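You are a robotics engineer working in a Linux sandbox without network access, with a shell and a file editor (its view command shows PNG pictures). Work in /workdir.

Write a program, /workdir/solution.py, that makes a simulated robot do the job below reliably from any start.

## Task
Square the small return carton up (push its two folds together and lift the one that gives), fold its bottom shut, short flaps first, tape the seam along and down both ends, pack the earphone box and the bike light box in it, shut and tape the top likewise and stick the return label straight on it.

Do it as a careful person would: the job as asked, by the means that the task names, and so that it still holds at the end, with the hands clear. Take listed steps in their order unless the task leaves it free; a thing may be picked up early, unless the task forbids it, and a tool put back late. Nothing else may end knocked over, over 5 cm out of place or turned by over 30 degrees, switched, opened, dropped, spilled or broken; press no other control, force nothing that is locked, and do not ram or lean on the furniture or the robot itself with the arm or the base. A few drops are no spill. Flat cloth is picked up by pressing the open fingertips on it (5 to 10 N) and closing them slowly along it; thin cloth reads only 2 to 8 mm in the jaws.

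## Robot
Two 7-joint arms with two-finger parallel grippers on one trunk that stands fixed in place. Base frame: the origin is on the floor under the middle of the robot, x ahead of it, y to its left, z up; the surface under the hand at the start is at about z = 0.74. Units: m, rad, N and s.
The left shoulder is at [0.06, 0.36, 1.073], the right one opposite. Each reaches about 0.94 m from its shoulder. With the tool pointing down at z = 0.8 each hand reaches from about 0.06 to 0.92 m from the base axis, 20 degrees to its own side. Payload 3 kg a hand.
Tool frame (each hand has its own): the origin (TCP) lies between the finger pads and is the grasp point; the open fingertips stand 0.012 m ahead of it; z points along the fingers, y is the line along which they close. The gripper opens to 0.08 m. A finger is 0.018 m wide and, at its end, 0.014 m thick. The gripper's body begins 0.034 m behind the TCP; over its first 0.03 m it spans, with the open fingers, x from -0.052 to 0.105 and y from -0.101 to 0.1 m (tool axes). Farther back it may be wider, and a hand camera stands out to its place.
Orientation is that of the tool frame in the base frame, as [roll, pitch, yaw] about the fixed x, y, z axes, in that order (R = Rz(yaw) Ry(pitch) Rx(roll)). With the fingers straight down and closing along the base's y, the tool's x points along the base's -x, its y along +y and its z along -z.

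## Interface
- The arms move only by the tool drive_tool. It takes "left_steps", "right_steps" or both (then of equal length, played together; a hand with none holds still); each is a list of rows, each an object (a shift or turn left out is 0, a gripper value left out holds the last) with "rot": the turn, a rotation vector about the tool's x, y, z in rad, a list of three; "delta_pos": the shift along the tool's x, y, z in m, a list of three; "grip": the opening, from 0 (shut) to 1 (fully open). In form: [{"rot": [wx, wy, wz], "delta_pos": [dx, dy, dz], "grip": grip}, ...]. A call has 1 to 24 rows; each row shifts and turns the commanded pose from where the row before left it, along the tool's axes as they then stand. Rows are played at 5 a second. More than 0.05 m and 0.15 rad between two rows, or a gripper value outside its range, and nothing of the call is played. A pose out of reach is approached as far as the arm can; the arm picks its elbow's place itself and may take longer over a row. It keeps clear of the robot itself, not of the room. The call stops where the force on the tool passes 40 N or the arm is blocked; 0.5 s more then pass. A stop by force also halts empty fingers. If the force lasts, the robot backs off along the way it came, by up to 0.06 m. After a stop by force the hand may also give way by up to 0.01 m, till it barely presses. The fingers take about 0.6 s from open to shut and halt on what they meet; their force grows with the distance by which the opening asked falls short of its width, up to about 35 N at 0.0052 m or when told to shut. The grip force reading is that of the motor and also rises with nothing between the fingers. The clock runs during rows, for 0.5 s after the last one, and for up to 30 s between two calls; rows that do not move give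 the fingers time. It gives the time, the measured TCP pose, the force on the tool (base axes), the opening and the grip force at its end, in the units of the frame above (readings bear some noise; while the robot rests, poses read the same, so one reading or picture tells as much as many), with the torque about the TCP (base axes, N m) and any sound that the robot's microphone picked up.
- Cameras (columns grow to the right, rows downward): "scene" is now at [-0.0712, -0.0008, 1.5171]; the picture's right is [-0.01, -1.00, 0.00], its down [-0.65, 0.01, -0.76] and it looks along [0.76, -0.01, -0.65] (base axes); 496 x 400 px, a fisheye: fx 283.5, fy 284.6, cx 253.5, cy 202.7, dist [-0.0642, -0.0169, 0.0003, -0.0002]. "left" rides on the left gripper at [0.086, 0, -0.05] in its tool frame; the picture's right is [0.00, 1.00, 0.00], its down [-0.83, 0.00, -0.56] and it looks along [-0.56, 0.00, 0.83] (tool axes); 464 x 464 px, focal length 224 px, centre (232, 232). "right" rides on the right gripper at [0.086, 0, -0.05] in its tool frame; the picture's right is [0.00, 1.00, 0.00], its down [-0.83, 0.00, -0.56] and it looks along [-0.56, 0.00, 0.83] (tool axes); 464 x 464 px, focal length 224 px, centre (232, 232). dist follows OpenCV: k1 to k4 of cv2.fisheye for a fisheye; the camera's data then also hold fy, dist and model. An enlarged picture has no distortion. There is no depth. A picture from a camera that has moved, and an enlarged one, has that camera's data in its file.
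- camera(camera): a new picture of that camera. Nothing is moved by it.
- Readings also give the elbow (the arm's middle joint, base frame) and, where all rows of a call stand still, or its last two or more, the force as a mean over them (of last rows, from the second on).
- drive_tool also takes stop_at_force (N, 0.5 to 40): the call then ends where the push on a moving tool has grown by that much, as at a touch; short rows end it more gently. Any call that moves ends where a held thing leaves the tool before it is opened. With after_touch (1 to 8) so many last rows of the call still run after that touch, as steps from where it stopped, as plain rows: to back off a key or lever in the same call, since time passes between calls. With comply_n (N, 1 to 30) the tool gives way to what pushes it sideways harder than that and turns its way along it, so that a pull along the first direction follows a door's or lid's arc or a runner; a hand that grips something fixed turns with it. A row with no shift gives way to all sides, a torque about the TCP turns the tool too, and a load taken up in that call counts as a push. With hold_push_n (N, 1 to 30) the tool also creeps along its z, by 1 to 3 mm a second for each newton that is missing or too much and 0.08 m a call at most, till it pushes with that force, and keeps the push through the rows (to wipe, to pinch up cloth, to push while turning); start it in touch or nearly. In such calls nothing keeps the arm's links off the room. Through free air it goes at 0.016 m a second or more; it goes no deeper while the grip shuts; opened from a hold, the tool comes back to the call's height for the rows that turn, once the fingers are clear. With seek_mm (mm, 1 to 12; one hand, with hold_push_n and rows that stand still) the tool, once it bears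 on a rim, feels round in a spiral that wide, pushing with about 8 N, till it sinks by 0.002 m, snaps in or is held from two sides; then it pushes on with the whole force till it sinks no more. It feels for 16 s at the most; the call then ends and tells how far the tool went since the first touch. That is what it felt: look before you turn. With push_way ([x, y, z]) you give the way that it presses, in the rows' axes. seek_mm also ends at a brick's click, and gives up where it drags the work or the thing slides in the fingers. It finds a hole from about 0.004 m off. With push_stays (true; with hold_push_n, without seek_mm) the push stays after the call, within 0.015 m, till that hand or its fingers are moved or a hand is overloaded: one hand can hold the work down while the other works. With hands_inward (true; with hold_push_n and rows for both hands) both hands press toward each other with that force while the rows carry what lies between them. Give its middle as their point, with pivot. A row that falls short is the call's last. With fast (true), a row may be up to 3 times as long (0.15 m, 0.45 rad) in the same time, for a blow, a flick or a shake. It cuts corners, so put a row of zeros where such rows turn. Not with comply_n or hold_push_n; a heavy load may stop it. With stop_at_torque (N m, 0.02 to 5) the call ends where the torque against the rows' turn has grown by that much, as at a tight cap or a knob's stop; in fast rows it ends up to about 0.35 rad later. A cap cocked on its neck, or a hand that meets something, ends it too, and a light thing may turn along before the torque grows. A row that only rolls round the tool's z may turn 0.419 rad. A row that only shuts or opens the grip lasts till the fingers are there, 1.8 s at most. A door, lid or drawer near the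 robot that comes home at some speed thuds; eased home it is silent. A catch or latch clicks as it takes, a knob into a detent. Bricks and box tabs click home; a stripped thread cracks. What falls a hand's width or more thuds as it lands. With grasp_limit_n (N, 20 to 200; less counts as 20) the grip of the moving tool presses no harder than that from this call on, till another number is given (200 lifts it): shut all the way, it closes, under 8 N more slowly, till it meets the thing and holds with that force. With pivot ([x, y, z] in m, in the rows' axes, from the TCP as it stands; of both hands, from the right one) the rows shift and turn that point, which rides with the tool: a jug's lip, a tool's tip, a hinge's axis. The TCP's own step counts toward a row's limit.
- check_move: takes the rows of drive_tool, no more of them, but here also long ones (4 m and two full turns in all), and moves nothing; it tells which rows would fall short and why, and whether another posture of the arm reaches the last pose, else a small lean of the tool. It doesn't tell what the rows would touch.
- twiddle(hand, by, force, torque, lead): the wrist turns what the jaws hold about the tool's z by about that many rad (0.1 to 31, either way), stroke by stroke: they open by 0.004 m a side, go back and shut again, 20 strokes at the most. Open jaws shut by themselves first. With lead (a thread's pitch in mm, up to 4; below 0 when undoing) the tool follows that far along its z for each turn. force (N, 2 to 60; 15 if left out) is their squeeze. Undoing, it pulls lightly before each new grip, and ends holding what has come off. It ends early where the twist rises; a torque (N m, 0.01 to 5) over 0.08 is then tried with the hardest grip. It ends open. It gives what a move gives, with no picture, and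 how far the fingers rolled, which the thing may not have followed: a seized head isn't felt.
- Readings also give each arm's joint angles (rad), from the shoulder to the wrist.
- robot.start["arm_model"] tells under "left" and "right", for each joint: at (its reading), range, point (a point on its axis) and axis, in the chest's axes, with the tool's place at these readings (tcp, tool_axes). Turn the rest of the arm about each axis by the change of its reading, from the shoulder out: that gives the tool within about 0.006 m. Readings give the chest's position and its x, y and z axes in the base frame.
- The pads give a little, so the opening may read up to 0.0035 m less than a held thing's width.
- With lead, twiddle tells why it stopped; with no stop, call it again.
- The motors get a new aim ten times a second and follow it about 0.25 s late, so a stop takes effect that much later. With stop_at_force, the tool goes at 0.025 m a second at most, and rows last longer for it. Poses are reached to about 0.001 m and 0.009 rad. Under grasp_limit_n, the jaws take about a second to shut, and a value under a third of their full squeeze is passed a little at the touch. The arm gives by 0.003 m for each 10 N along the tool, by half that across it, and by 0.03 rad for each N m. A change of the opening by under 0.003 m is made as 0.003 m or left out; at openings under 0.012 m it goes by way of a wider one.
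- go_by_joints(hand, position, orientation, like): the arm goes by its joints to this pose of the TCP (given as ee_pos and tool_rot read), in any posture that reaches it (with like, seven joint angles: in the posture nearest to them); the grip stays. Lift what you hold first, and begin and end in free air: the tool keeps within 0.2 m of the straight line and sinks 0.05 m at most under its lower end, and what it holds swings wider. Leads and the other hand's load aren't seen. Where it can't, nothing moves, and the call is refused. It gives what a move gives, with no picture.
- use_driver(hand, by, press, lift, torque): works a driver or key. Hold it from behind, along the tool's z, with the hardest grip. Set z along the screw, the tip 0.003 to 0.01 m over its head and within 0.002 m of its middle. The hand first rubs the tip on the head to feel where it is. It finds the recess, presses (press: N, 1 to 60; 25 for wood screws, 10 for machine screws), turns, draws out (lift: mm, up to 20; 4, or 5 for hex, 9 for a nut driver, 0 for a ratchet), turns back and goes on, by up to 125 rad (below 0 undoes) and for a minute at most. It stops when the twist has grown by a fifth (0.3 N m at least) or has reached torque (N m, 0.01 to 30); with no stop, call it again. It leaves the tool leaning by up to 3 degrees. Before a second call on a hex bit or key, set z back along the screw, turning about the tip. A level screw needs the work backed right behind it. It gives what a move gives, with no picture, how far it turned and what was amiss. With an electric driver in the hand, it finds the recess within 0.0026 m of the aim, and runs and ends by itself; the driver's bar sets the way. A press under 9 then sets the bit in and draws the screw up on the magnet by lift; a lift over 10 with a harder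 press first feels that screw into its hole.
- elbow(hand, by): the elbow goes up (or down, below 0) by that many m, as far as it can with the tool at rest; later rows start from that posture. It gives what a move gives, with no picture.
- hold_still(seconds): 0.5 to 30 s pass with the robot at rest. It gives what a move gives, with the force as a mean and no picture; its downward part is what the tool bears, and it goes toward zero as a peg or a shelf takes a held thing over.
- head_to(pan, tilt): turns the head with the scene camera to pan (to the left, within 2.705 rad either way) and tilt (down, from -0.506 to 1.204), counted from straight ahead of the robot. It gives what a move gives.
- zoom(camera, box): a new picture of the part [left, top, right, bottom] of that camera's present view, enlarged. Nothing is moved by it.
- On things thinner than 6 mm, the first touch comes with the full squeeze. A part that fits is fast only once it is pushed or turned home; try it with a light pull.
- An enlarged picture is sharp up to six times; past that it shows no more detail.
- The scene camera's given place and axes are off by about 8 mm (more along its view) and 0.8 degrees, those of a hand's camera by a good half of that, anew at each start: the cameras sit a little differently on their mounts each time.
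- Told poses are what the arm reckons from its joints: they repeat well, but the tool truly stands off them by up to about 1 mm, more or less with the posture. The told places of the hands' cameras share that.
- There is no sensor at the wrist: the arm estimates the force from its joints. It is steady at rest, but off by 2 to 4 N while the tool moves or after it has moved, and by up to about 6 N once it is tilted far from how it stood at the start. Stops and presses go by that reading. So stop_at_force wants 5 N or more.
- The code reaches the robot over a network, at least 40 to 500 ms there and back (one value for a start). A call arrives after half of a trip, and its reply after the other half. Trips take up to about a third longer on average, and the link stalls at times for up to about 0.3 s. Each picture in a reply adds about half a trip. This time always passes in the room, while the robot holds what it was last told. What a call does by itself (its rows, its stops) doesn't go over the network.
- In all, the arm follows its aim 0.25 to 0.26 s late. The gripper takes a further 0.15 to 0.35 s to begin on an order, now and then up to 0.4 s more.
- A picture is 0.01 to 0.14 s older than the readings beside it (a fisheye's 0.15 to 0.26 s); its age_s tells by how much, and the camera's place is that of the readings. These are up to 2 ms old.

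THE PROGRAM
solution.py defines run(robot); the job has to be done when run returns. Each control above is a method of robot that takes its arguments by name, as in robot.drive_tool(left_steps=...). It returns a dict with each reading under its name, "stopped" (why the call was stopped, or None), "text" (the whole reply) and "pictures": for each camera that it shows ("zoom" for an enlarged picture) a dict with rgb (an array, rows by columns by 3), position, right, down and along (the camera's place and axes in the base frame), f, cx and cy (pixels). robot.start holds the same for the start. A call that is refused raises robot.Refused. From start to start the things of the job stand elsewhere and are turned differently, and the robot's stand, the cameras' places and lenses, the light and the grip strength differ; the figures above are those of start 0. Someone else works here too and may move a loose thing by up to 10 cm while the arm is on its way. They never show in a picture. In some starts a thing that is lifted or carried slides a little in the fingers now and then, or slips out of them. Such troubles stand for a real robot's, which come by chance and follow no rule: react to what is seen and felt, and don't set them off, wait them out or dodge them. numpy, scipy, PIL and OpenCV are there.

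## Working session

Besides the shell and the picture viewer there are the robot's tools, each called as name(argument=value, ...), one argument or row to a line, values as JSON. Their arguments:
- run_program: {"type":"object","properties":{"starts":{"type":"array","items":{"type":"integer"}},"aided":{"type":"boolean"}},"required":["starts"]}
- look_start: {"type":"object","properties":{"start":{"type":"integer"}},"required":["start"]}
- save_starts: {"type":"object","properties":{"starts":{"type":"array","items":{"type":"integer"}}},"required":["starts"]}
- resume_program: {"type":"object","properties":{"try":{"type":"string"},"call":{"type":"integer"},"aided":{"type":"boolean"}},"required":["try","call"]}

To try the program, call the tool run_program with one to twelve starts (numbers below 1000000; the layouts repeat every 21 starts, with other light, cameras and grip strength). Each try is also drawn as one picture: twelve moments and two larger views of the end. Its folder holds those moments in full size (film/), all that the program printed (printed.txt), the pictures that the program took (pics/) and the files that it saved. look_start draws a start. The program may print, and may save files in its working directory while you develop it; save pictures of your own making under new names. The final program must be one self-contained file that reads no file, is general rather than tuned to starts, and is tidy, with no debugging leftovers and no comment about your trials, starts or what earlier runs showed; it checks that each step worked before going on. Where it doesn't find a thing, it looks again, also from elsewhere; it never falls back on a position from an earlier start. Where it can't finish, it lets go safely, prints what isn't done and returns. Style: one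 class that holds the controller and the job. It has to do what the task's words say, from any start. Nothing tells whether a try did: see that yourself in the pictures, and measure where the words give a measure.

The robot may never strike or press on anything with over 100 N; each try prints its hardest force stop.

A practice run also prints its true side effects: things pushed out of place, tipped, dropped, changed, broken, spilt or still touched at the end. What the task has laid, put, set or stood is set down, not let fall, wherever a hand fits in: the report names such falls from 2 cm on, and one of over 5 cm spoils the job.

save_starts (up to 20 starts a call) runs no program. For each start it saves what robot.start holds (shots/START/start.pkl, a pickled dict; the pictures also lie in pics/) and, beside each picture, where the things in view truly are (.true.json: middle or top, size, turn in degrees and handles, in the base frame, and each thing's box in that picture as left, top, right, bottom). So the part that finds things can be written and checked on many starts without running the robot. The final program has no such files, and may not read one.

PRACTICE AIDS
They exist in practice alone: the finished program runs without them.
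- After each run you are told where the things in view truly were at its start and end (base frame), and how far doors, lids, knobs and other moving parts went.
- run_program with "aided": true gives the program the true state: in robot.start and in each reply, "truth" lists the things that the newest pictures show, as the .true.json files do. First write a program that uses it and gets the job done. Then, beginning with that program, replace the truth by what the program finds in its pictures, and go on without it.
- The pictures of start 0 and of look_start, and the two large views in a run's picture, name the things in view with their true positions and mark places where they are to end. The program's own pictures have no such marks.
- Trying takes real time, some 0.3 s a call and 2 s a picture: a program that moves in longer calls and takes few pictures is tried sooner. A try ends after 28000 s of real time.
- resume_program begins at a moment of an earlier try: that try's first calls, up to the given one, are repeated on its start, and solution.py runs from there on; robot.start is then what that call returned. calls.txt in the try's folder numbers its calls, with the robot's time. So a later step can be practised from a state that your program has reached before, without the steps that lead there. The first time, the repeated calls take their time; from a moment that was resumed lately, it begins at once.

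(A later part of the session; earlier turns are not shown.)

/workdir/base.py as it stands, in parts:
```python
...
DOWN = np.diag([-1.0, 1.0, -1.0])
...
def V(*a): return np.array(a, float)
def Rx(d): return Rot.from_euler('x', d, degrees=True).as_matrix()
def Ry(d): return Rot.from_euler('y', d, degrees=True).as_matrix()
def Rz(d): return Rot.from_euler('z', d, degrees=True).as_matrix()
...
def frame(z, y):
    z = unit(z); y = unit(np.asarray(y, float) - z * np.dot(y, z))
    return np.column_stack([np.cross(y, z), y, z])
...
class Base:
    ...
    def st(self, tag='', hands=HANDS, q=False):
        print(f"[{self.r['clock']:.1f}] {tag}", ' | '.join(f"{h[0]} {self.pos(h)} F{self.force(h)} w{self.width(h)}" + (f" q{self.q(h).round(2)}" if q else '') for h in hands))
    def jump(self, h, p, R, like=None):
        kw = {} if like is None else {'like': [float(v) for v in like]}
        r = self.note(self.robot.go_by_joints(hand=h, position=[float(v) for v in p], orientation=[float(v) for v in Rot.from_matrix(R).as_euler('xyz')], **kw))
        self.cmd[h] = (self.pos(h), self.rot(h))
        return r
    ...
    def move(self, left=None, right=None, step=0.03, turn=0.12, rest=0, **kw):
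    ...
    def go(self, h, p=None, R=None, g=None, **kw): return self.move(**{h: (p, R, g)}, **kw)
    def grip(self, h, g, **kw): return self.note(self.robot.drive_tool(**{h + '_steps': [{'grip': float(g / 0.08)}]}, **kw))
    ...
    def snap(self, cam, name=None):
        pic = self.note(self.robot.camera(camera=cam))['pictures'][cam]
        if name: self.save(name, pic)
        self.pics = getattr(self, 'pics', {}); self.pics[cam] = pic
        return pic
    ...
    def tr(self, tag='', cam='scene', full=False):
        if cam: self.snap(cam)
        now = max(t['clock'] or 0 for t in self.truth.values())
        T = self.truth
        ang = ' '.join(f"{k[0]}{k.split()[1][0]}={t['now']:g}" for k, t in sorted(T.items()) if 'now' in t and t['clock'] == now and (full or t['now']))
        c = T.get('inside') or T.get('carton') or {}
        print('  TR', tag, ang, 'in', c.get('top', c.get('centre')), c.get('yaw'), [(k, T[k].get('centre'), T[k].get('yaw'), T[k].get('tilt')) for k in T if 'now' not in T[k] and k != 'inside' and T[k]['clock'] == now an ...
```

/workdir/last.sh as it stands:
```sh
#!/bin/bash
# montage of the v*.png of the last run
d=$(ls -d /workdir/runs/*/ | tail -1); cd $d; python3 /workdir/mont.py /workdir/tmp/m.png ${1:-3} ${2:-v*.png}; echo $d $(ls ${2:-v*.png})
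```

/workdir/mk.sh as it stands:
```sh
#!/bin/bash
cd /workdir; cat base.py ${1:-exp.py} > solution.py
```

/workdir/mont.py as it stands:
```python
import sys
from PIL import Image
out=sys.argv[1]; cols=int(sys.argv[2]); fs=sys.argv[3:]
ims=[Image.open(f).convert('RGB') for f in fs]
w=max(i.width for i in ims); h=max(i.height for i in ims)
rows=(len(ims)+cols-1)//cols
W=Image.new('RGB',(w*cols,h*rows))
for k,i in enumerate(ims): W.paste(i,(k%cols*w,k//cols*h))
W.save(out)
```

```bash
cd /workdir && ./last.sh 3
```

```text
/workdir/runs/026_start3/ v01_l.png v02_r.png v03_r.png v04_r.png v05_s.png
```

View /workdir/tmp/m.png

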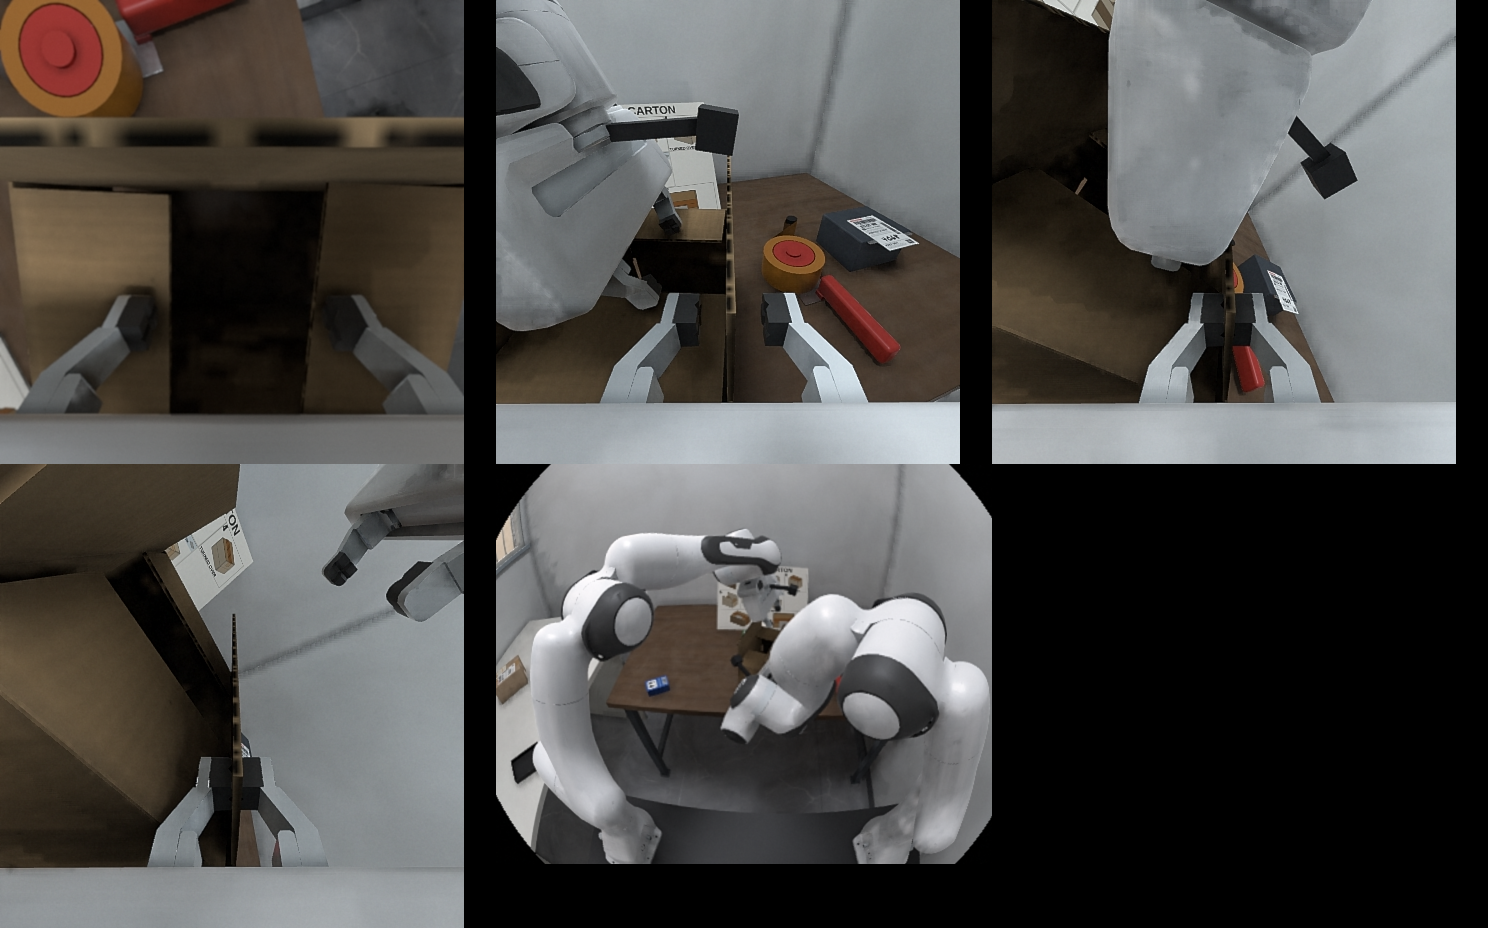

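```bash
cd /workdir
tail -1 runs/026_start3/calls.txt
cat > exp.py <<'EOF'
ROLLER=V(-0.1935,-0.0345,-0.002)
def gunR(lam,yaw=0):
    return Rz(yaw)@Ry(-lam)@np.column_stack([V(0,0,1),V(1,0,0),V(0,1,0)])
def run(robot):
    b=Base(robot)
    C=Rz(-18); c=V(0.665,-0.019,0); zh=0.912
    def W(p,R): return (c+C@np.asarray(p,float),C@R)
    def flap(a,x,r=0.052):
        F=Rx(-a); return W(V(x,-0.075,zh)+F@V(0,-0.0017,r),F@frame([1,0,0],[0,-1,0]))
    t=np.radians(25); RH=frame([0,-np.sin(t),-np.cos(t)],[-1,0,0])
    def push(a,r=0.055,gap=0):
        q=np.radians(a); tip=V(0.005,0.075-r*np.sin(q)+(0.0035+gap)*np.cos(q),zh+r*np.cos(q)+(0.0035+gap)*np.sin(q))
        edge=0.009*RH[:,0]*np.interp(a,[55,75],[1,-1])
        return W(tip-edge-0.012*RH[:,2],RH)
    p,R=push(0,gap=0.025)
    b.go('left',p+V(0,0,0.07),R,0.07); b.go('left',p,R)
    for a in [0,20,45,70,90]:
        b.move(left=[push(x) for x in np.linspace(max(0,a-20),a,5)],rest=2); b.st(str(a)); b.tr()
    b.go('left',b.cmd['left'][0]+V(0,0,-0.003),rest=2); b.st('press'); b.tr()
    b.grip('right',0.016); b.go('right',*flap(65,-0.17),step=0.015); b.tr('released')
    b.go('left',b.cmd['left'][0]+V(0,0.0,0.09)); b.tr('free',full=True)
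    b.jump('right',V(0.55,-0.25,1.0),DOWN,like=[0.3,0.2,0,2.1,0,0.8,0.3]); b.st(q=True)
    u=np.radians(15); RS=frame([np.sin(u),0,-np.cos(u)],[0,1,0])
    def hold(tip): return W(V(-0.08,0,zh+0.0035+tip+0.014),RS)+(0.08,)
    b.go('left',*hold(0.08)); b.st(q=True)
    for tip in [0.03,0.015,0.003,-0.003]:
        b.go('left',*hold(tip),step=0.005,rest=2); b.st('hold%g'%tip,['left']); b.tr()
    b.snap('scene','s')
    b.go('right',V(0.668,-0.279,0.87),DOWN,0.05); b.go('right',V(0.668,-0.279,0.769),step=0.02,rest=1); b.grip('right',0,grasp_limit_n=200)
    b.go('right',V(0.668,-0.279,0.90),step=0.02); b.go('right',V(0.64,-0.27,1.12))
    def gp(x,z,lam): R=gunR(lam); return W(V(x,0,zh+z)-R@ROLLER,R)
    p,R=gp(0.15,0.04,-5)
    b.go('right',p+C@V(0,-0.12,0),R); b.go('right',p,R); b.st(q=True); b.snap('scene','s')
    b.go('right',*gp(0.145,-0.05,-25),step=0.015,rest=2); b.st(q=True); b.snap('scene','s'); b.snap('left','l')
EOF
./mk.sh
```

```text
139 285.8 s camera
```

resume_program(
  try="runs/026_start3",
  call=139,
  aided=true,
)

```text
start 3: the program ran to its end; ended at 341 s after 41 calls; force stops 2, the hardest at 53 N; side effects: none; picture: runs/027_start3/film.png
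truly, at the start (base frame, m): earphone box middle [0.612, 0.407, 0.757], turned 27.0 degrees; small return carton inside top [0.653, 0.105, 0.818], turned -90.0 degrees; bike light box middle [0.892, 0.083, 0.76], turned -93.0 degrees; return label middle [0.738, -0.425, 0.815], turned -90.0 degrees; red tape gun middle [0.719, -0.262, 0.769], turned 0.0 degrees; small return carton back bottom flap middle [0.609, -0.045, 0.751], turned to 0.0 degrees (shut 90.0, open 0.0); small return carton back wall middle [0.695, -0.045, 0.751], turned to 178.0 degrees (shut 90.0, open 0.0); small return carton left bottom flap middle [0.613, 0.14, 0.748], turned to 0.0 degrees (shut 90.0, open 0.0); small return carton back top flap middle [0.781, -0.045, 0.751], turned to 0.0 degrees (shut 90.0, open 0.0); small return carton front bottom flap middle [0.609, 0.105, 0.742], turned to 0.0 degrees (shut 90.0, open 0.0); label feeder middle [0.771, -0.425, 0.777], turned -90.0 degrees; small return carton left wall middle [0.695, 0.14, 0.748], turned to 2.0 degrees (shut 90.0, open 0.0); small return carton left top flap middle [0.777, 0.14, 0.748], turned to 0.0 degrees (shut 90.0, open 0.0); small return carton front top flap middle [0.781, 0.105, 0.742], turned to 0.0 degrees (shut 90.0, open 0.0)
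truly, at the end (base frame, m): small return carton middle [0.754, -0.187, 0.864], turned 22.0 degrees; earphone box middle [0.612, 0.407, 0.757], turned 27.0 degrees; bike light box middle [0.892, 0.083, 0.76], turned -93.0 degrees; return label middle [0.738, -0.425, 0.815], turned -90.0 degrees; small return carton back wall middle [0.696, -0.045, 0.864], turned to 90.1 degrees (shut 90.0, open 0.0); small return carton back bottom flap middle [0.707, -0.071, 0.938], turned to 47.9 degrees (shut 90.0, open 0.0); small return carton right bottom flap middle [0.793, -0.088, 0.91], turned to 86.7 degrees (shut 90.0, open 0.0); small return carton left bottom flap middle [0.657, -0.144, 0.91], turned to 86.7 degrees (shut 90.0, open 0.0); small return carton left wall middle [0.622, -0.158, 0.864], turned to 89.9 degrees (shut 90.0, open 0.0); small return carton back top flap middle [0.696, -0.046, 0.778], turned to 1.1 degrees (shut 90.0, open 0.0); small return carton front bottom flap middle [0.745, -0.165, 0.942], turned to 38.8 degrees (shut 90.0, open 0.0); small return carton left top flap middle [0.622, -0.158, 0.782], turned to 0.0 degrees (shut 90.0, open 0.0); carton leaflet middle [1.099, 0.02, 0.873], turned -90.0 degrees; red tape gun middle [0.721, -0.266, 0.769], turned -3.0 degrees; label feeder middle [0.771, -0.425, 0.777], turned -90.0 degrees
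truly, parts that move: small return carton back bottom flap turns from 90 (shut) to 0 (open) degrees: 0 at the start, 0 to 88.6 on the way, 47.9 at the end; small return carton back wall turns from 90 (shut) to 0 (open) degrees: 178 at the start, 90 to 178 on the way, 90.1 at the end; small return carton left bottom flap turns from 90 (shut) to 0 (open) degrees: 0 at the start, 0 to 89.5 on the way, 86.7 at the end; small return carton back top flap turns from 90 (shut) to 0 (open) degrees: 0 at the start, -0.1 to 2 on the way, 1.1 at the end; small return carton front bottom flap turns from 90 (shut) to 0 (open) degrees: 0 at the start, -0.2 to 75.5 on the way, 38.8 at the end; small return carton left wall turns from 90 (shut) to 0 (open) degrees: 2 at the start, 2 to 90 on the way, 89.9 at the end; small return carton left top flap turns from 90 (shut) to 0 (open) degrees: 0 at the start, 0 to 0 on the way, 0 at the end; small return carton front top flap turns from 90 (shut) to 0 (open) degrees: 0 at the start, 0 to 1 on the way, 0.9 at the end
.8 fb=64.5 lb=89.2 lw=88.2 rb=89.5 rw=88.2 in [0.662, -0.028, 0.906] -22.0 []
[300.5] press l [ 0.6768 -0.0024  0.9304] F[0.  4.8 8.3] w0.0698 | r [ 0.563  -0.0189  0.9349] F[-0.9 -6.4  3.3] w0.0035
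  TR  bb=88 bt=0.1 bw=91.9 fb=64.5 lb=89.5 lw=88.2 rb=89.6 rw=88.2 in [0.662, -0.027, 0.906] -22.0 []
  TR released bb=88.6 bt=2 bw=92.6 fb=36.6 lb=89.5 lw=87.4 rb=89.7 rw=87.4 in [0.658, -0.027, 0.906] -24.0 []
  TR free bb=50.1 bt=0.8 bw=92.6 fb=36.5 lb=88.4 lt=0 lw=87.4 rb=88.7 rw=87.4 in [0.654, -0.034, 0.906] -23.0 [('earphone box', [0.612, 0.407, 0.757], 27.0, 0), ('bike light box', [0.892, 0.083, 0.76], -93.0, 0), ('red tape gun', [0.719, -0.262, 0.769], 0.0, 0)]
[308.8]  l [ 0.6757 -0.0041  1.0164] F[0.4 1.3 3.1] w0.0698 q[0.32 0.55 0.15 1.48 0.4  1.09 1.52] | r [ 0.5496 -0.2502  1.    ] F[ 0.3  2.5 -1.7] w0.0164 q[ 0.36 -0.04 -0.14  2.32 -0.01  0.87  0.23]
[312.4]  l [0.5894 0.0066 1.0087] F[0.2 1.1 1.1] w0.0796 q[ 0.38  0.22  0.22  2.03 -0.21  0.65  0.42] | r [ 0.5497 -0.2498  1.    ] F[0.6 1.1 0.8] w0.0164 q[ 0.36 -0.04 -0.14  2.32 -0.01  0.87  0.23]
[315.4] hold0.03 l [0.5895 0.0072 0.9589] F[-0.1  1.4  0.9] w0.0796
  TR  bb=49.8 bt=0.7 bw=92.5 fb=32.7 lb=88.3 lw=87.5 rb=88.7 rw=87.5 in [0.671, -0.131, 0.906] 20.0 []
[317.2] hold0.015 l [0.5897 0.0072 0.9445] F[-0.7  1.6  0.4] w0.0796
  TR  bb=49.8 bt=0.7 bw=92.5 fb=32.7 lb=88.3 lw=87.5 rb=88.7 rw=87.5 in [0.671, -0.131, 0.906] 20.0 []
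[319.0] hold0.003 l [0.5898 0.0068 0.9323] F[0.1 1.8 0. ] w0.0796
  TR  bb=49.8 bt=0.7 bw=92.5 fb=32.7 lb=88.3 lw=87.5 rb=88.7 rw=87.5 in [0.671, -0.131, 0.906] 20.0 []
[320.6] hold-0.003 l [0.5895 0.0069 0.9264] F[ 0.2  1.1 -0.2] w0.0796
  TR  bb=49.8 bt=0.7 bw=92.5 fb=32.7 lb=88.3 lw=87.5 rb=88.7 rw=87.5 in [0.671, -0.131, 0.906] 20.0 []
   STOP 323.4 stopped in row 6 (right hand): the force on the tool passed its limit at 53 N (the readings are from after the stop); the commanded pose is now the measured one
   STOP 325.2 stopped in row 3 (right hand): the force on the tool passed its limit at 46 N (the readings are from after the stop); the commanded pose is now the measured one
[336.8]  l [0.5894 0.0066 0.9266] F[ 0.   1.5 -0.3] w0.0796 q[ 0.41  0.36  0.18  2.07 -0.29  0.48  0.5 ] | r [ 0.8555 -0.077   1.1384] F[-0.3 -3.  -1.3] w0.0 q[0.04 0.78 0.21 1.19 1.63 1.05 1.22]
[340.6]  l [0.5893 0.0066 0.9266] F[-0.5  1.2 -0.3] w0.0796 q[ 0.41  0.36  0.18  2.07 -0.29  0.48  0.5 ] | r [ 0.9101 -0.095   1.0199] F[-1.6 -4.8 -1.2] w0.0 q[0.07 1.23 0.18 0.68 1.55 1.1  1.64]
```

```bash
cd /workdir && ./last.sh 4; head -24 $(ls -d runs/*/ | tail -1)printed.txt | cut -c1-200
```

```text
/workdir/runs/027_start3/ v01_s.png v02_s.png v03_s.png v04_l.png
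[290.4] 0 l [0.6987 0.0675 0.9736] F[-0.5  1.7  2.1] w0.0698 | r [ 0.5626 -0.017   0.9363] F[-0.6 -4.4  4.3] w0.0035
  TR  bb=1.1 bt=0.1 bw=92 fb=63.5 lb=88.9 lw=88 rb=87 rw=88 in [0.663, -0.019, 0.907] -18.0 []
[292.6] 20 l [0.6941 0.0517 0.973 ] F[0.8 7.1 2.7] w0.0698 | r [ 0.5632 -0.0198  0.9347] F[-2.5 -8.7  2.2] w0.0035
  TR  bb=11.9 bw=92 fb=64.3 lb=88.9 lw=88 rb=87.1 rw=88 in [0.663, -0.023, 0.906] -19.0 []
[294.8] 45 l [0.688  0.0324 0.9636] F[0.  7.4 5.6] w0.0698 | r [ 0.5632 -0.02    0.9347] F[-1.4 -9.6  2.4] w0.0035
  TR  bb=34.6 bw=91.8 fb=64.5 lb=88.8 lw=88.2 rb=87.6 rw=88.2 in [0.663, -0.026, 0.906] -21.0 []
[296.9] 70 l [0.6799 0.0075 0.948 ] F[1.9 7.3 3.9] w0.0698 | r [ 0.5629 -0.0201  0.9347] F[ -1.4 -11.    3.2] w0.0035
  TR  bb=63.3 bt=-0.1 bw=91.7 fb=64.7 lb=88.8 lw=88.3 rb=88.7 rw=88.3 in [0.663, -0.028, 0.906] -22.0 []
[299.1] 90 l [ 0.6769 -0.0022  0.9332] F[0.4 5.7 7.9] w0.0698 | r [ 0.5628 -0.0195  0.935 ] F[-1.1 -7.3  3.3] w0.0035
  TR  bb=84.5 bw=91.8 fb=64.5 lb=89.2 lw=88.2 rb=89.5 rw=88.2 in [0.662, -0.028, 0.906] -22.0 []
[300.5] press l [ 0.6768 -0.0024  0.9304] F[0.  4.8 8.3] w0.0698 | r [ 0.563  -0.0189  0.9349] F[-0.9 -6.4  3.3] w0.0035
  TR  bb=88 bt=0.1 bw=91.9 fb=64.5 lb=89.5 lw=88.2 rb=89.6 rw=88.2 in [0.662, -0.027, 0.906] -22.0 []
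  TR released bb=88.6 bt=2 bw=92.6 fb=36.6 lb=89.5 lw=87.4 rb=89.7 rw=87.4 in [0.658, -0.027, 0.906] -24.0 []
  TR free bb=50.1 bt=0.8 bw=92.6 fb=36.5 lb=88.4 lt=0 lw=87.4 rb=88.7 rw=87.4 in [0.654, -0.034, 0.906] -23.0 [('earphone box', [0.612, 0.407, 0.757], 27.0, 0), ('bike light box', [0.892, 0.083, 0.76]
[308.8]  l [ 0.6757 -0.0041  1.0164] F[0.4 1.3 3.1] w0.0698 q[0.32 0.55 0.15 1.48 0.4  1.09 1.52] | r [ 0.5496 -0.2502  1.    ] F[ 0.3  2.5 -1.7] w0.0164 q[ 0.36 -0.04 -0.14  2.32 -0.01  0.87  0.23]
[312.4]  l [0.5894 0.0066 1.0087] F[0.2 1.1 1.1] w0.0796 q[ 0.38  0.22  0.22  2.03 -0.21  0.65  0.42] | r [ 0.5497 -0.2498  1.    ] F[0.6 1.1 0.8] w0.0164 q[ 0.36 -0.04 -0.14  2.32 -0.01  0.87  0.23]
[315.4] hold0.03 l [0.5895 0.0072 0.9589] F[-0.1  1.4  0.9] w0.0796
  TR  bb=49.8 bt=0.7 bw=92.5 fb=32.7 lb=88.3 lw=87.5 rb=88.7 rw=87.5 in [0.671, -0.131, 0.906] 20.0 []
[317.2] hold0.015 l [0.5897 0.0072 0.9445] F[-0.7  1.6  0.4] w0.0796
  TR  bb=49.8 bt=0.7 bw=92.5 fb=32.7 lb=88.3 lw=87.5 rb=88.7 rw=87.5 in [0.671, -0.131, 0.906] 20.0 []
[319.0] hold0.003 l [0.5898 0.0068 0.9323] F[0.1 1.8 0. ] w0.0796
  TR  bb=49.8 bt=0.7 bw=92.5 fb=32.7 lb=88.3 lw=87.5 rb=88.7 rw=87.5 in [0.671, -0.131, 0.906] 20.0 []
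[320.6] hold-0.003 l [0.5895 0.0069 0.9264] F[ 0.2  1.1 -0.2] w0.0796
  TR  bb=49.8 bt=0.7 bw=92.5 fb=32.7 lb=88.3 lw=87.5 rb=88.7 rw=87.5 in [0.671, -0.131, 0.906] 20.0 []
```

View /workdir/tmp/m.png

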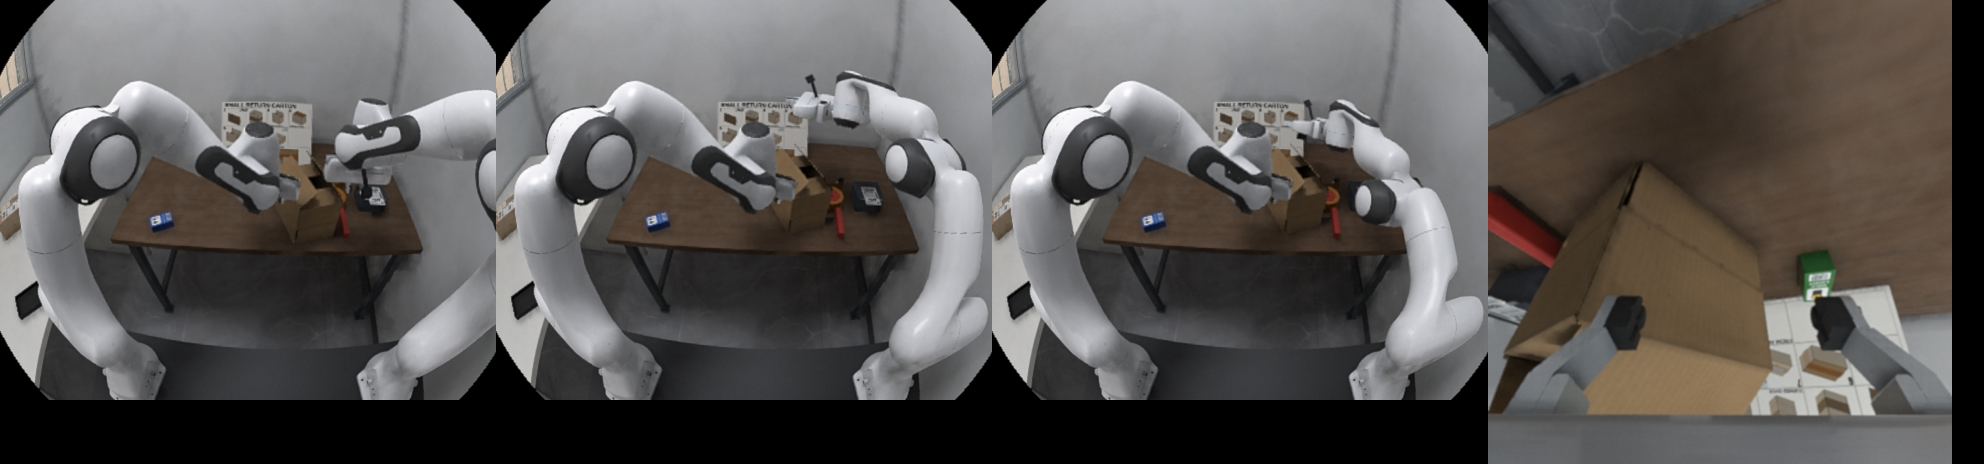

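```bash
cd /workdir
cat > exp.py <<'EOF'
ROLLER=V(-0.1935,-0.0345,-0.002)
def gunR(lam,yaw=0):
    return Rz(yaw)@Ry(-lam)@np.column_stack([V(0,0,1),V(1,0,0),V(0,1,0)])
def run(robot):
    b=Base(robot)
    C=Rz(-18); c=V(0.665,-0.019,0); zh=0.912
    def W(p,R): return (c+C@np.asarray(p,float),C@R)
    def flap(a,x,r=0.052,s=-1):
        F=Rx(s*a); return W(V(x,s*0.075,zh)+F@V(0,s*0.0017,r),F@frame([1,0,0],[0,-1,0]))
    b.grip('right',0.012); b.move(right=[flap(a,-0.098) for a in (55,45,37)]+[flap(37,-0.15)],step=0.015,turn=0.07); b.tr('released')
    b.go('right',*flap(0,-0.15,0.06,1),g=0.03); b.go('right',*flap(0,-0.098,0.06,1),step=0.015,rest=1); b.grip('right',0); b.tr('pinch')
    b.move(right=[flap(a,-0.098,0.06,1) for a in range(5,71,5)],rest=5); b.st(q=True); b.tr()
    b.move(right=[flap(a,-0.098,0.06,1) for a in (60,50,41)],turn=0.07); b.grip('right',0.02); b.go('right',*flap(41,-0.17,0.06,1),step=0.015); b.tr('released')
    b.move(right=[(V(0.47,-0.2,1.02),b.cmd['right'][1]),(V(0.55,-0.28,1.0),DOWN)]); b.st(q=True)
    u=np.radians(15); RS=frame([np.sin(u),0,-np.cos(u)],[0,1,0])
    def hold(tip): return W(V(-0.08,0,zh+0.0035+tip+0.014),RS)+(0.08,)
    b.go('left',*hold(0.10)); b.st(q=True); b.tr()
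    for tip in [0.045,0.03,0.015,0.003,-0.004]:
        b.go('left',*hold(tip),step=0.005,rest=2); b.st('hold%g'%tip,['left']); b.tr()
    b.snap('scene','s')
    b.go('right',V(0.668,-0.279,0.87),DOWN,0.05); b.go('right',V(0.668,-0.279,0.769),step=0.02,rest=1); b.grip('right',0,grasp_limit_n=200)
    b.go('right',V(0.668,-0.279,0.90),step=0.02); b.go('right',V(0.64,-0.29,1.12))
    def gp(x,z,lam): R=gunR(lam); return W(V(x,0,zh+z)-R@ROLLER,R)
    p,R=gp(0.15,0.04,-5)
    b.go('right',p+C@V(-0.03,-0.12,0),R); b.go('right',p,R); b.st(q=True); b.snap('scene','s')
    b.go('right',*gp(0.145,-0.05,-20),step=0.015,rest=2); b.st(q=True); b.snap('scene','s'); b.snap('left','l')
EOF
./mk.sh
```

```text
(no output)
```

resume_program(
  try="runs/026_start3",
  call=139,
  aided=true,
)

```text
start 3: the program ran to its end; ended at 347 s after 39 calls; force stops 1, the hardest at 45 N; side effects: rt carton back bottom is still touched; picture: runs/028_start3/film.png
truly, at the start (base frame, m): earphone box middle [0.612, 0.407, 0.757], turned 27.0 degrees; small return carton inside top [0.653, 0.105, 0.818], turned -90.0 degrees; bike light box middle [0.892, 0.083, 0.76], turned -93.0 degrees; return label middle [0.738, -0.425, 0.815], turned -90.0 degrees; red tape gun middle [0.719, -0.262, 0.769], turned 0.0 degrees; small return carton back bottom flap middle [0.609, -0.045, 0.751], turned to 0.0 degrees (shut 90.0, open 0.0); small return carton back wall middle [0.695, -0.045, 0.751], turned to 178.0 degrees (shut 90.0, open 0.0); small return carton left bottom flap middle [0.613, 0.14, 0.748], turned to 0.0 degrees (shut 90.0, open 0.0); small return carton back top flap middle [0.781, -0.045, 0.751], turned to 0.0 degrees (shut 90.0, open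 0.0); small return carton front bottom flap middle [0.609, 0.105, 0.742], turned to 0.0 degrees (shut 90.0, open 0.0); label feeder middle [0.771, -0.425, 0.777], turned -90.0 degrees; small return carton left wall middle [0.695, 0.14, 0.748], turned to 2.0 degrees (shut 90.0, open 0.0); small return carton left top flap middle [0.777, 0.14, 0.748], turned to 0.0 degrees (shut 90.0, open 0.0); small return carton front top flap middle [0.781, 0.105, 0.742], turned to 0.0 degrees (shut 90.0, open 0.0)
truly, at the end (base frame, m): small return carton middle [0.642, -0.116, 0.864], turned -13.0 degrees; earphone box middle [0.612, 0.407, 0.757], turned 27.0 degrees; small return carton inside top [0.66, -0.041, 0.906], turned -13.0 degrees; bike light box middle [0.892, 0.083, 0.76], turned -93.0 degrees; return label middle [0.738, -0.425, 0.815], turned -90.0 degrees; small return carton left bottom flap middle [0.589, -0.024, 0.912], turned to 84.0 degrees (shut 90.0, open 0.0); small return carton back bottom flap middle [0.674, 0.017, 0.946], turned to 27.7 degrees (shut 90.0, open 0.0); small return carton left wall middle [0.552, -0.015, 0.864], turned to 89.9 degrees (shut 90.0, open 0.0); small return carton front bottom flap middle [0.647, -0.098, 0.946], turned to 27.3 degrees (shut 90.0, open 0.0); small return carton back wall middle [0.678, 0.034, 0.864], turned to 90.1 degrees (shut 90.0, open 0.0); small return carton right bottom flap middle [0.732, -0.058, 0.912], turned to 84.1 degrees (shut 90.0, open 0.0); small return carton left top flap middle [0.552, -0.015, 0.782], turned to 0.0 degrees (shut 90.0, open 0.0); small return carton back top flap middle [0.678, 0.034, 0.778], turned to 0.3 degrees (shut 90.0, open 0.0); small return carton right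 wall middle [0.769, -0.067, 0.864], turned to 89.9 degrees (shut 90.0, open 0.0); small return carton front top flap middle [0.643, -0.115, 0.778], turned to 1.2 degrees (shut 90.0, open 0.0); carton leaflet middle [1.099, 0.02, 0.873], turned -90.0 degrees
truly, parts that move: small return carton back bottom flap turns from 90 (shut) to 0 (open) degrees: 0 at the start, -0.4 to 59.8 on the way, 27.7 at the end; small return carton back wall turns from 90 (shut) to 0 (open) degrees: 178 at the start, 90.1 to 178 on the way, 90.1 at the end; small return carton left bottom flap turns from 90 (shut) to 0 (open) degrees: 0 at the start, 0 to 88.9 on the way, 84 at the end; small return carton back top flap turns from 90 (shut) to 0 (open) degrees: 0 at the start, -1.7 to 1.8 on the way, 0.3 at the end; small return carton front bottom flap turns from 90 (shut) to 0 (open) degrees: 0 at the start, 0 to 63.2 on the way, 27.3 at the end; small return carton left wall turns from 90 (shut) to 0 (open) degrees: 2 at the start, 2 to 89.9 on the way, 89.9 at the end; small return carton left top flap turns from 90 (shut) to 0 (open) degrees: 0 at the start, 0 to 0 on the way, 0 at the end; small return carton front top flap turns from 90 (shut) to 0 (open) degrees: 0 at the start, -0.1 to 2.8 on the way, 1.2 at the end
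 [ 0.6657 -0.0198  1.0445] F[-0.1  0.4  1.9] w0.0796 q[0.33 0.51 0.17 1.47 0.39 1.12 1.57] | r [0.5791 0.032  0.939 ] F[-0.4 -2.5  7.4] w0.0047 q[ 1.1   0.58 -0.19  2.   -1.8   1.32  0.6 ]
  TR  bb=59.8 bt=-0.9 bw=90.8 fb=23.9 lb=87.3 lw=89.2 rb=88.1 rw=89.2 in [0.665, -0.028, 0.906] -17.0 []
  TR released bb=27.7 bt=-0.8 bw=90.3 fb=24 lb=83.7 lw=89.7 rb=84.5 rw=89.7 in [0.665, -0.025, 0.906] -16.0 []
[313.2]  l [ 0.6657 -0.0196  1.0445] F[-0.4  0.7  2.5] w0.0796 q[0.33 0.51 0.17 1.47 0.39 1.12 1.57] | r [ 0.55   -0.2803  0.9997] F[-0.2 -0.1  0.7] w0.0203 q[ 0.9  -0.09 -0.73  2.34 -0.08  0.86  0.22]
[317.0]  l [0.5894 0.0057 1.0292] F[-1.   0.9 -0.2] w0.0796 q[ 0.37  0.2   0.24  2.   -0.19  0.71  0.42] | r [ 0.5493 -0.2805  0.9995] F[0.9 1.1 0.2] w0.0203 q[ 0.9  -0.09 -0.73  2.34 -0.08  0.86  0.22]
  TR  bb=27.7 bt=-0.8 bw=90.3 fb=24 ft=-0.1 lb=83.7 lw=89.7 rb=84.5 rw=89.7 in [0.665, -0.025, 0.906] -16.0 []
[320.4] hold0.045 l [0.5896 0.0058 0.9743] F[ 0.4  1.3 -0.8] w0.0796
  TR  bb=26.6 bt=-0.8 bw=90.1 fb=26.9 ft=1.7 lb=83.8 lw=89.9 rb=83.8 rw=89.9 in [0.663, -0.032, 0.906] -16.0 []
[322.1] hold0.03 l [0.5894 0.0059 0.9596] F[-0.4  0.6  0.9] w0.0796
  TR  bb=26.6 bt=-0.8 bw=90.1 fb=26.8 ft=1.7 lb=83.8 lw=89.9 rb=83.8 rw=89.9 in [0.661, -0.037, 0.907] -15.0 []
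[323.9] hold0.015 l [0.5896 0.0055 0.9508] F[-0.2  1.5 11. ] w0.08
  TR  bb=27.3 bt=-0.9 bw=90.1 fb=26.9 ft=2.1 lb=83.9 lw=89.9 rb=83.9 rw=89.9 in [0.66, -0.039, 0.906] -14.0 []
[325.7] hold0.003 l [0.5895 0.0041 0.9506] F[-6.   4.2 31.8] w0.08
  TR  bb=28 bt=-1.7 bw=90.1 fb=26.9 lb=84 lw=89.9 rb=84.1 rw=89.9 in [0.66, -0.04, 0.906] -14.0 []
   STOP 326.9 stopped in row 3 (left hand): the force on the tool passed its limit at 45 N (the readings are from after the stop); the commanded pose is now the measured one
[326.9] hold-0.004 l [0.5906 0.0031 0.9503] F[-1.3  1.6  5. ] w0.08
  TR  bb=28.2 bt=-1.3 bw=90.1 fb=27.2 ft=1.7 lb=84 lw=89.9 rb=84.1 rw=89.9 in [0.66, -0.04, 0.906] -14.0 []
   STOP 334.9 stopped in row 4 (right hand): the held thing left the tool; the commanded pose is now the measured one
[343.8]  l [0.5903 0.0031 0.9508] F[-0.2  0.2  1. ] w0.0796 q[ 0.39  0.32  0.22  2.05 -0.26  0.53  0.48] | r [ 0.856  -0.0793  1.1423] F[-0.4 -4.9 -2. ] w0.0 q[ 0.39  0.79 -0.37  1.2   1.97  1.26  1.27]
[346.7]  l [0.5903 0.0029 0.9507] F[-0.4  1.1  0.8] w0.0796 q[ 0.39  0.32  0.22  2.05 -0.26  0.53  0.48] | r [ 0.8966 -0.0926  1.0318] F[ 0.  -2.4 -1. ] w0.0 q[ 0.27  1.1  -0.29  0.91  1.99  1.26  1.49]
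```

```bash
cd /workdir && ./last.sh 4
```

```text
/workdir/runs/028_start3/ v01_s.png v02_s.png v03_s.png v04_l.png
```

View /workdir/tmp/m.png

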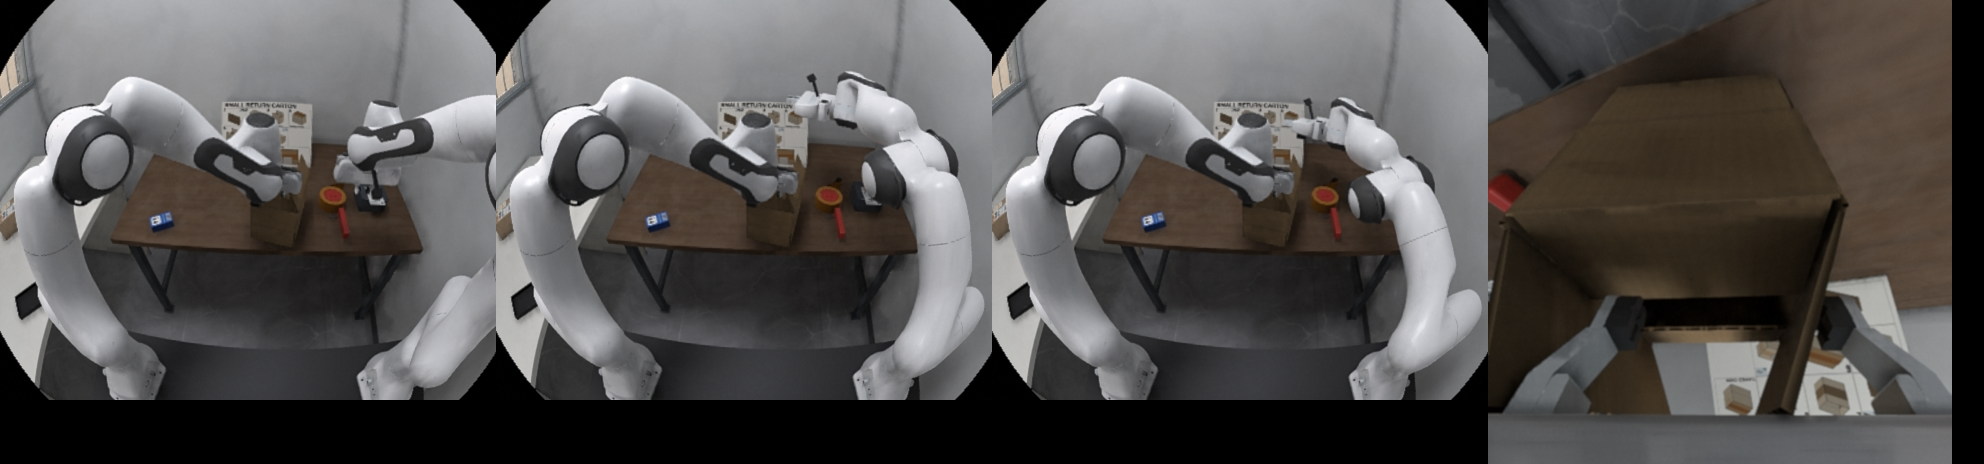

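```bash
cd /workdir
cat > exp.py <<'EOF'
ROLLER=V(-0.1935,-0.0345,-0.002)
def gunR(lam,yaw=0):
    return Rz(yaw)@Ry(-lam)@np.column_stack([V(0,0,1),V(1,0,0),V(0,1,0)])
def run(robot):
    b=Base(robot)
    C=Rz(-18); c=V(0.665,-0.019,0); zh=0.912
    def W(p,R): return (c+C@np.asarray(p,float),C@R)
    def flap(a,x,r=0.052,s=-1):
        F=Rx(s*a); return W(V(x,s*0.075,zh)+F@V(0,s*0.0017,r),F@frame([1,0,0],[0,-1,0]))
    b.grip('right',0,grasp_limit_n=200); print(b.r['right_finger_force'])
    def sweep(a,gap=0):
        q=np.radians(a); r=np.interp(a,[0,90],[0.052,0.035])
        return W(V(-0.005,0.075-r*np.sin(q)+(0.0035+gap)*np.cos(q)-0.04,zh+r*np.cos(q)+(0.0035+gap)*np.sin(q)+0.012),DOWN)+(0.08,)
    p,R,g=sweep(0,0.015)
    b.go('left',p+V(0,0,0.07),R,g); b.go('left',p,R); b.st(q=True)
    for a in [20,45,65,80]:
        b.move(left=[sweep(x) for x in np.linspace(max(0,a-20),a,5)],rest=2); b.st(str(a)); b.tr()
        if a==65: b.grip('right',0.012); b.go('right',*flap(65,-0.17),step=0.015); b.tr('released')
    b.go('left',*sweep(90,-0.005),step=0.004,rest=2); b.st('press'); b.tr(); b.snap('left','l')
    b.move(right=[(V(0.47,-0.2,1.02),b.cmd['right'][1]),(V(0.55,-0.28,1.0),DOWN)]); b.st(q=True)
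    b.go('right',V(0.668,-0.279,0.87),DOWN,0.05); b.go('right',V(0.668,-0.279,0.769),step=0.02,rest=1); r=b.grip('right',0); print(r['text'])
    b.go('right',V(0.668,-0.279,0.90),step=0.02); b.st(); b.go('right',V(0.64,-0.29,1.12))
    def gp(x,z,lam): R=gunR(lam); return W(V(x,0,zh+z)-R@ROLLER,R)
    p,R=gp(0.15,0.04,-5)
    b.go('right',p+C@V(-0.03,-0.12,0),R); b.go('right',p,R); b.st(q=True); b.snap('scene','s')
    b.go('right',*gp(0.145,-0.05,-20),step=0.015,rest=2); b.st(q=True); b.snap('scene','s'); b.tr()
EOF
./mk.sh
```

```text
(no output)
```

resume_program(
  try="runs/026_start3",
  call=139,
  aided=true,
)

```text
start 3: the program ran to its end; ended at 323 s after 30 calls; force stops 0; side effects: rt carton back bottom is still touched; rt carton front bottom is still touched; picture: runs/029_start3/film.png
truly, at the start (base frame, m): earphone box middle [0.612, 0.407, 0.757], turned 27.0 degrees; small return carton inside top [0.653, 0.105, 0.818], turned -90.0 degrees; bike light box middle [0.892, 0.083, 0.76], turned -93.0 degrees; return label middle [0.738, -0.425, 0.815], turned -90.0 degrees; red tape gun middle [0.719, -0.262, 0.769], turned 0.0 degrees; small return carton back bottom flap middle [0.609, -0.045, 0.751], turned to 0.0 degrees (shut 90.0, open 0.0); small return carton back wall middle [0.695, -0.045, 0.751], turned to 178.0 degrees (shut 90.0, open 0.0); small return carton left bottom flap middle [0.613, 0.14, 0.748], turned to 0.0 degrees (shut 90.0, open 0.0); small return carton back top flap middle [0.781, -0.045, 0.751], turned to 0.0 degrees (shut 90.0, open 0.0); small return carton front bottom flap middle [0.609, 0.105, 0.742], turned to 0.0 degrees (shut 90.0, open 0.0); label feeder middle [0.771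, -0.425, 0.777], turned -90.0 degrees; small return carton left wall middle [0.695, 0.14, 0.748], turned to 2.0 degrees (shut 90.0, open 0.0); small return carton left top flap middle [0.777, 0.14, 0.748], turned to 0.0 degrees (shut 90.0, open 0.0); small return carton front top flap middle [0.781, 0.105, 0.742], turned to 0.0 degrees (shut 90.0, open 0.0)
truly, at the end (base frame, m): small return carton middle [0.638, -0.093, 0.864], turned -19.0 degrees; earphone box middle [0.612, 0.407, 0.757], turned 27.0 degrees; small return carton inside top [0.663, -0.02, 0.906], turned -19.0 degrees; bike light box middle [0.892, 0.083, 0.76], turned -93.0 degrees; return label middle [0.738, -0.425, 0.815], turned -90.0 degrees; small return carton back bottom flap middle [0.679, 0.015, 0.916], turned to 83.9 degrees (shut 90.0, open 0.0); small return carton front bottom flap middle [0.65, -0.057, 0.915], turned to 84.9 degrees (shut 90.0, open 0.0); small return carton left bottom flap middle [0.595, 0.002, 0.909], turned to 89.5 degrees (shut 90.0, open 0.0); small return carton right bottom flap middle [0.735, -0.044, 0.909], turned to 89.5 degrees (shut 90.0, open 0.0); small return carton back wall middle [0.692, 0.051, 0.864], turned to 91.6 degrees (shut 90.0, open 0.0); small return carton left wall middle [0.559, 0.016, 0.864], turned to 88.4 degrees (shut 90.0, open 0.0); small return carton right wall middle [0.771, -0.057, 0.864], turned to 88.4 degrees (shut 90.0, open 0.0); small return carton front top flap middle [0.638, -0.092, 0.778], turned to 1.0 degrees (shut 90.0, open 0.0); small return carton left top flap middle [0.559, 0.016, 0.782], turned to 0.0 degrees (shut 90.0, open 0.0); small return carton right top flap middle [0.771, -0.058, 0.782],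 turned to -0.0 degrees (shut 90.0, open 0.0); red tape gun middle [0.719, -0.262, 0.769], turned 0.0 degrees
truly, parts that move: small return carton back bottom flap turns from 90 (shut) to 0 (open) degrees: 0 at the start, 0 to 83.9 on the way, 83.9 at the end; small return carton back wall turns from 90 (shut) to 0 (open) degrees: 178 at the start, 91.4 to 178 on the way, 91.6 at the end; small return carton left bottom flap turns from 90 (shut) to 0 (open) degrees: 0 at the start, 0 to 89.5 on the way, 89.5 at the end; small return carton back top flap turns from 90 (shut) to 0 (open) degrees: 0 at the start, -0.6 to 1.1 on the way, 0.4 at the end; small return carton front bottom flap turns from 90 (shut) to 0 (open) degrees: 0 at the start, 0 to 84.9 on the way, 84.9 at the end; small return carton left wall turns from 90 (shut) to 0 (open) degrees: 2 at the start, 2 to 88.6 on the way, 88.4 at the end; small return carton left top flap turns from 90 (shut) to 0 (open) degrees: 0 at the start, 0 to 0 on the way, 0 at the end; small return carton front top flap turns from 90 (shut) to 0 (open) degrees: 0 at the start, 0 to 1 on the way, 1 at the end
(row 3: joint 1, 5 at its end (1 is at the shoulder); short by 0.018 m and 0.017 rad)']
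clock: 316.5
left_ee_pos: [0.6616, -0.0183, 0.9298]
left_tool_rot: [3.136, 0.009, 2.824]
left_ft_force: [0.8, 1.0, 13.1]
left_mean force: [0.87, 0.92, 13.06]
left_torque: [-0.02, -0.02, 0.05]
left_grip_width: 0.0792
left_finger_force: 0.1
left_joint angles: [0.377, 0.653, 0.234, 1.508, -0.176, 0.995, 0.342]
left_elbow: [0.2909, 0.2477, 1.2751]
right_ee_pos: [0.5906, -0.2608, 0.9434]
right_tool_rot: [2.719, 0.229, 2.684]
right_ft_force: [0.5, -0.2, -0.9]
right_mean force: [0.34, 0.27, -0.18]
right_torque: [0.21, -0.13, 0.04]
right_grip_width: 0.0
right_finger_force: 32.5
right_joint angles: [2.847, -0.389, -2.758, 1.906, -2.875, -0.49, -2.911]
right_elbow: [0.2511, -0.386, 1.3361]
right joints allow a turn about the tool's z of: [4.887, -0.698]
chest position: [-0.0001, -0.0002, 1.0731]
chest axes: [[1.0, 0.0, 0.0002], [0.0, 1.0, 0.0], [-0.0002, 0.0, 1.0]]
head pan, tilt: [0.051, 0.749]
stops so far: 1, the hardest at 49 N
    TEXT 317.9 ['right hand out of reach, approached as far as the arm can: row 4 (row 4: joint 5, 6 at its end (1 is at the shoulder); short by 0.011 m and 0.017 rad)']
[317.9]  l [ 0.6615 -0.0181  0.9297] F[ 1.   1.3 12.8] w0.0792 | r [ 0.5662 -0.2785  0.9996] F[-0.6 -0.1  0.1] w0.0
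    TEXT 318.7 ['right hand out of reach, approached as far as the arm can: row 1 (row 1: joint 5, 6 at its end (1 is at the shoulder); short by 0.019 m and 0.0 rad)']
    TEXT 319.5 ['right hand out of reach, approached as far as the arm can: row 1 (row 1: joint 5, 6 at its end (1 is at the shoulder); short by 0.007 m and 0.07 rad)']
    TEXT 321.1 ['right hand out of reach, approached as far as the arm can: row 5 (row 5: joint 1, 5 at its end (1 is at the shoulder); short by 0.014 m and 0.017 rad)']
[321.1]  l [ 0.6615 -0.018   0.9297] F[ 0.6  0.8 12.9] w0.0792 q[ 0.38  0.65  0.23  1.51 -0.18  0.99  0.34] | r [ 0.6103 -0.2231  0.9243] F[ 0.3 -1.8  0.2] w0.0 q[ 2.86 -0.48 -2.7   1.85 -2.88 -0.43 -2.85]
    TEXT 322.4 ['right hand out of reach, approached as far as the arm can: row 2 (row 2: joint 1, 5 at its end (1 is at the shoulder); short by 0.016 m and 0.035 rad)']
[322.4]  l [ 0.6615 -0.018   0.9296] F[ 1.2  1.3 12.4] w0.0792 q[ 0.38  0.65  0.23  1.51 -0.18  0.99  0.34] | r [ 0.6231 -0.2256  0.9306] F[ 0.4 -1.5  0.3] w0.0 q[ 2.85 -0.51 -2.7   1.79 -2.87 -0.46 -2.84]
  TR  bb=83.9 bw=91.6 fb=84.9 ft=1 lb=89.5 lw=88.4 rb=89.5 rw=88.4 in [0.663, -0.02, 0.906] -19.0 []
```

```bash
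cd /workdir && ./last.sh 4; head -12 $(ls -d runs/*/ | tail -1)printed.txt | cut -c1-200
```

```text
/workdir/runs/029_start3/ v01_l.png v02_s.png v03_s.png
42.1
[291.8]  l [0.6778 0.0342 0.975 ] F[-0.7  0.6  0.8] w0.0796 q[ 0.3   0.56  0.23  1.53 -0.15  1.06  0.25] | r [ 0.5626 -0.0171  0.9364] F[ 0.  -2.6  5.3] w0.0031 q[ 1.16  0.5  -0.27  2.16 -1.81  1.31 -
[293.9] 20 l [0.6688 0.0063 0.9731] F[1.1 7.3 5.1] w0.08 | r [ 0.5628 -0.019   0.9348] F[-2.8 -8.   3.4] w0.0031
  TR  bb=12 bt=-0.3 bw=91.5 fb=64.3 lb=88.7 lw=88.5 rb=87.3 rw=88.5 in [0.663, -0.021, 0.906] -19.0 []
[296.0] 45 l [ 0.6644 -0.0089  0.9623] F[1.6 5.3 9.7] w0.08 | r [ 0.5629 -0.0189  0.9348] F[-1.9 -7.1  3.5] w0.0031
  TR  bb=33.8 bt=-0.6 bw=91.5 fb=64.4 lb=88.7 lw=88.5 rb=87.4 rw=88.5 in [0.663, -0.022, 0.906] -19.0 []
[298.2] 65 l [ 0.6615 -0.0172  0.9491] F[1.6 2.1 9.8] w0.08 | r [ 0.5636 -0.0173  0.9358] F[ 0.5 -3.4  3.3] w0.0031
  TR  bb=56.3 bt=0.1 bw=91.4 fb=63.9 lb=88.6 lw=88.6 rb=88.3 rw=88.6 in [0.664, -0.02, 0.907] -19.0 []
  TR released bb=56.4 bt=1 bw=91.6 fb=60 lb=88.6 lw=88.4 rb=88.5 rw=88.4 in [0.663, -0.02, 0.906] -19.0 []
[303.6] 80 l [ 0.6613 -0.0191  0.9428] F[-1.4  2.3 16.2] w0.0796 | r [0.4944 0.0056 0.9348] F[ 1.9 -4.8  3.5] w0.0125
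  TR  bb=64.9 bt=0.4 bw=91.6 fb=66.6 lb=88.8 lw=88.4 rb=88.8 rw=88.4 in [0.663, -0.021, 0.906] -19.0 []
[305.4] press l [ 0.6617 -0.0184  0.9326] F[-0.8  1.4 17.4] w0.0788 | r [0.4944 0.0056 0.9348] F[ 2.  -4.8  3.5] w0.0125
```

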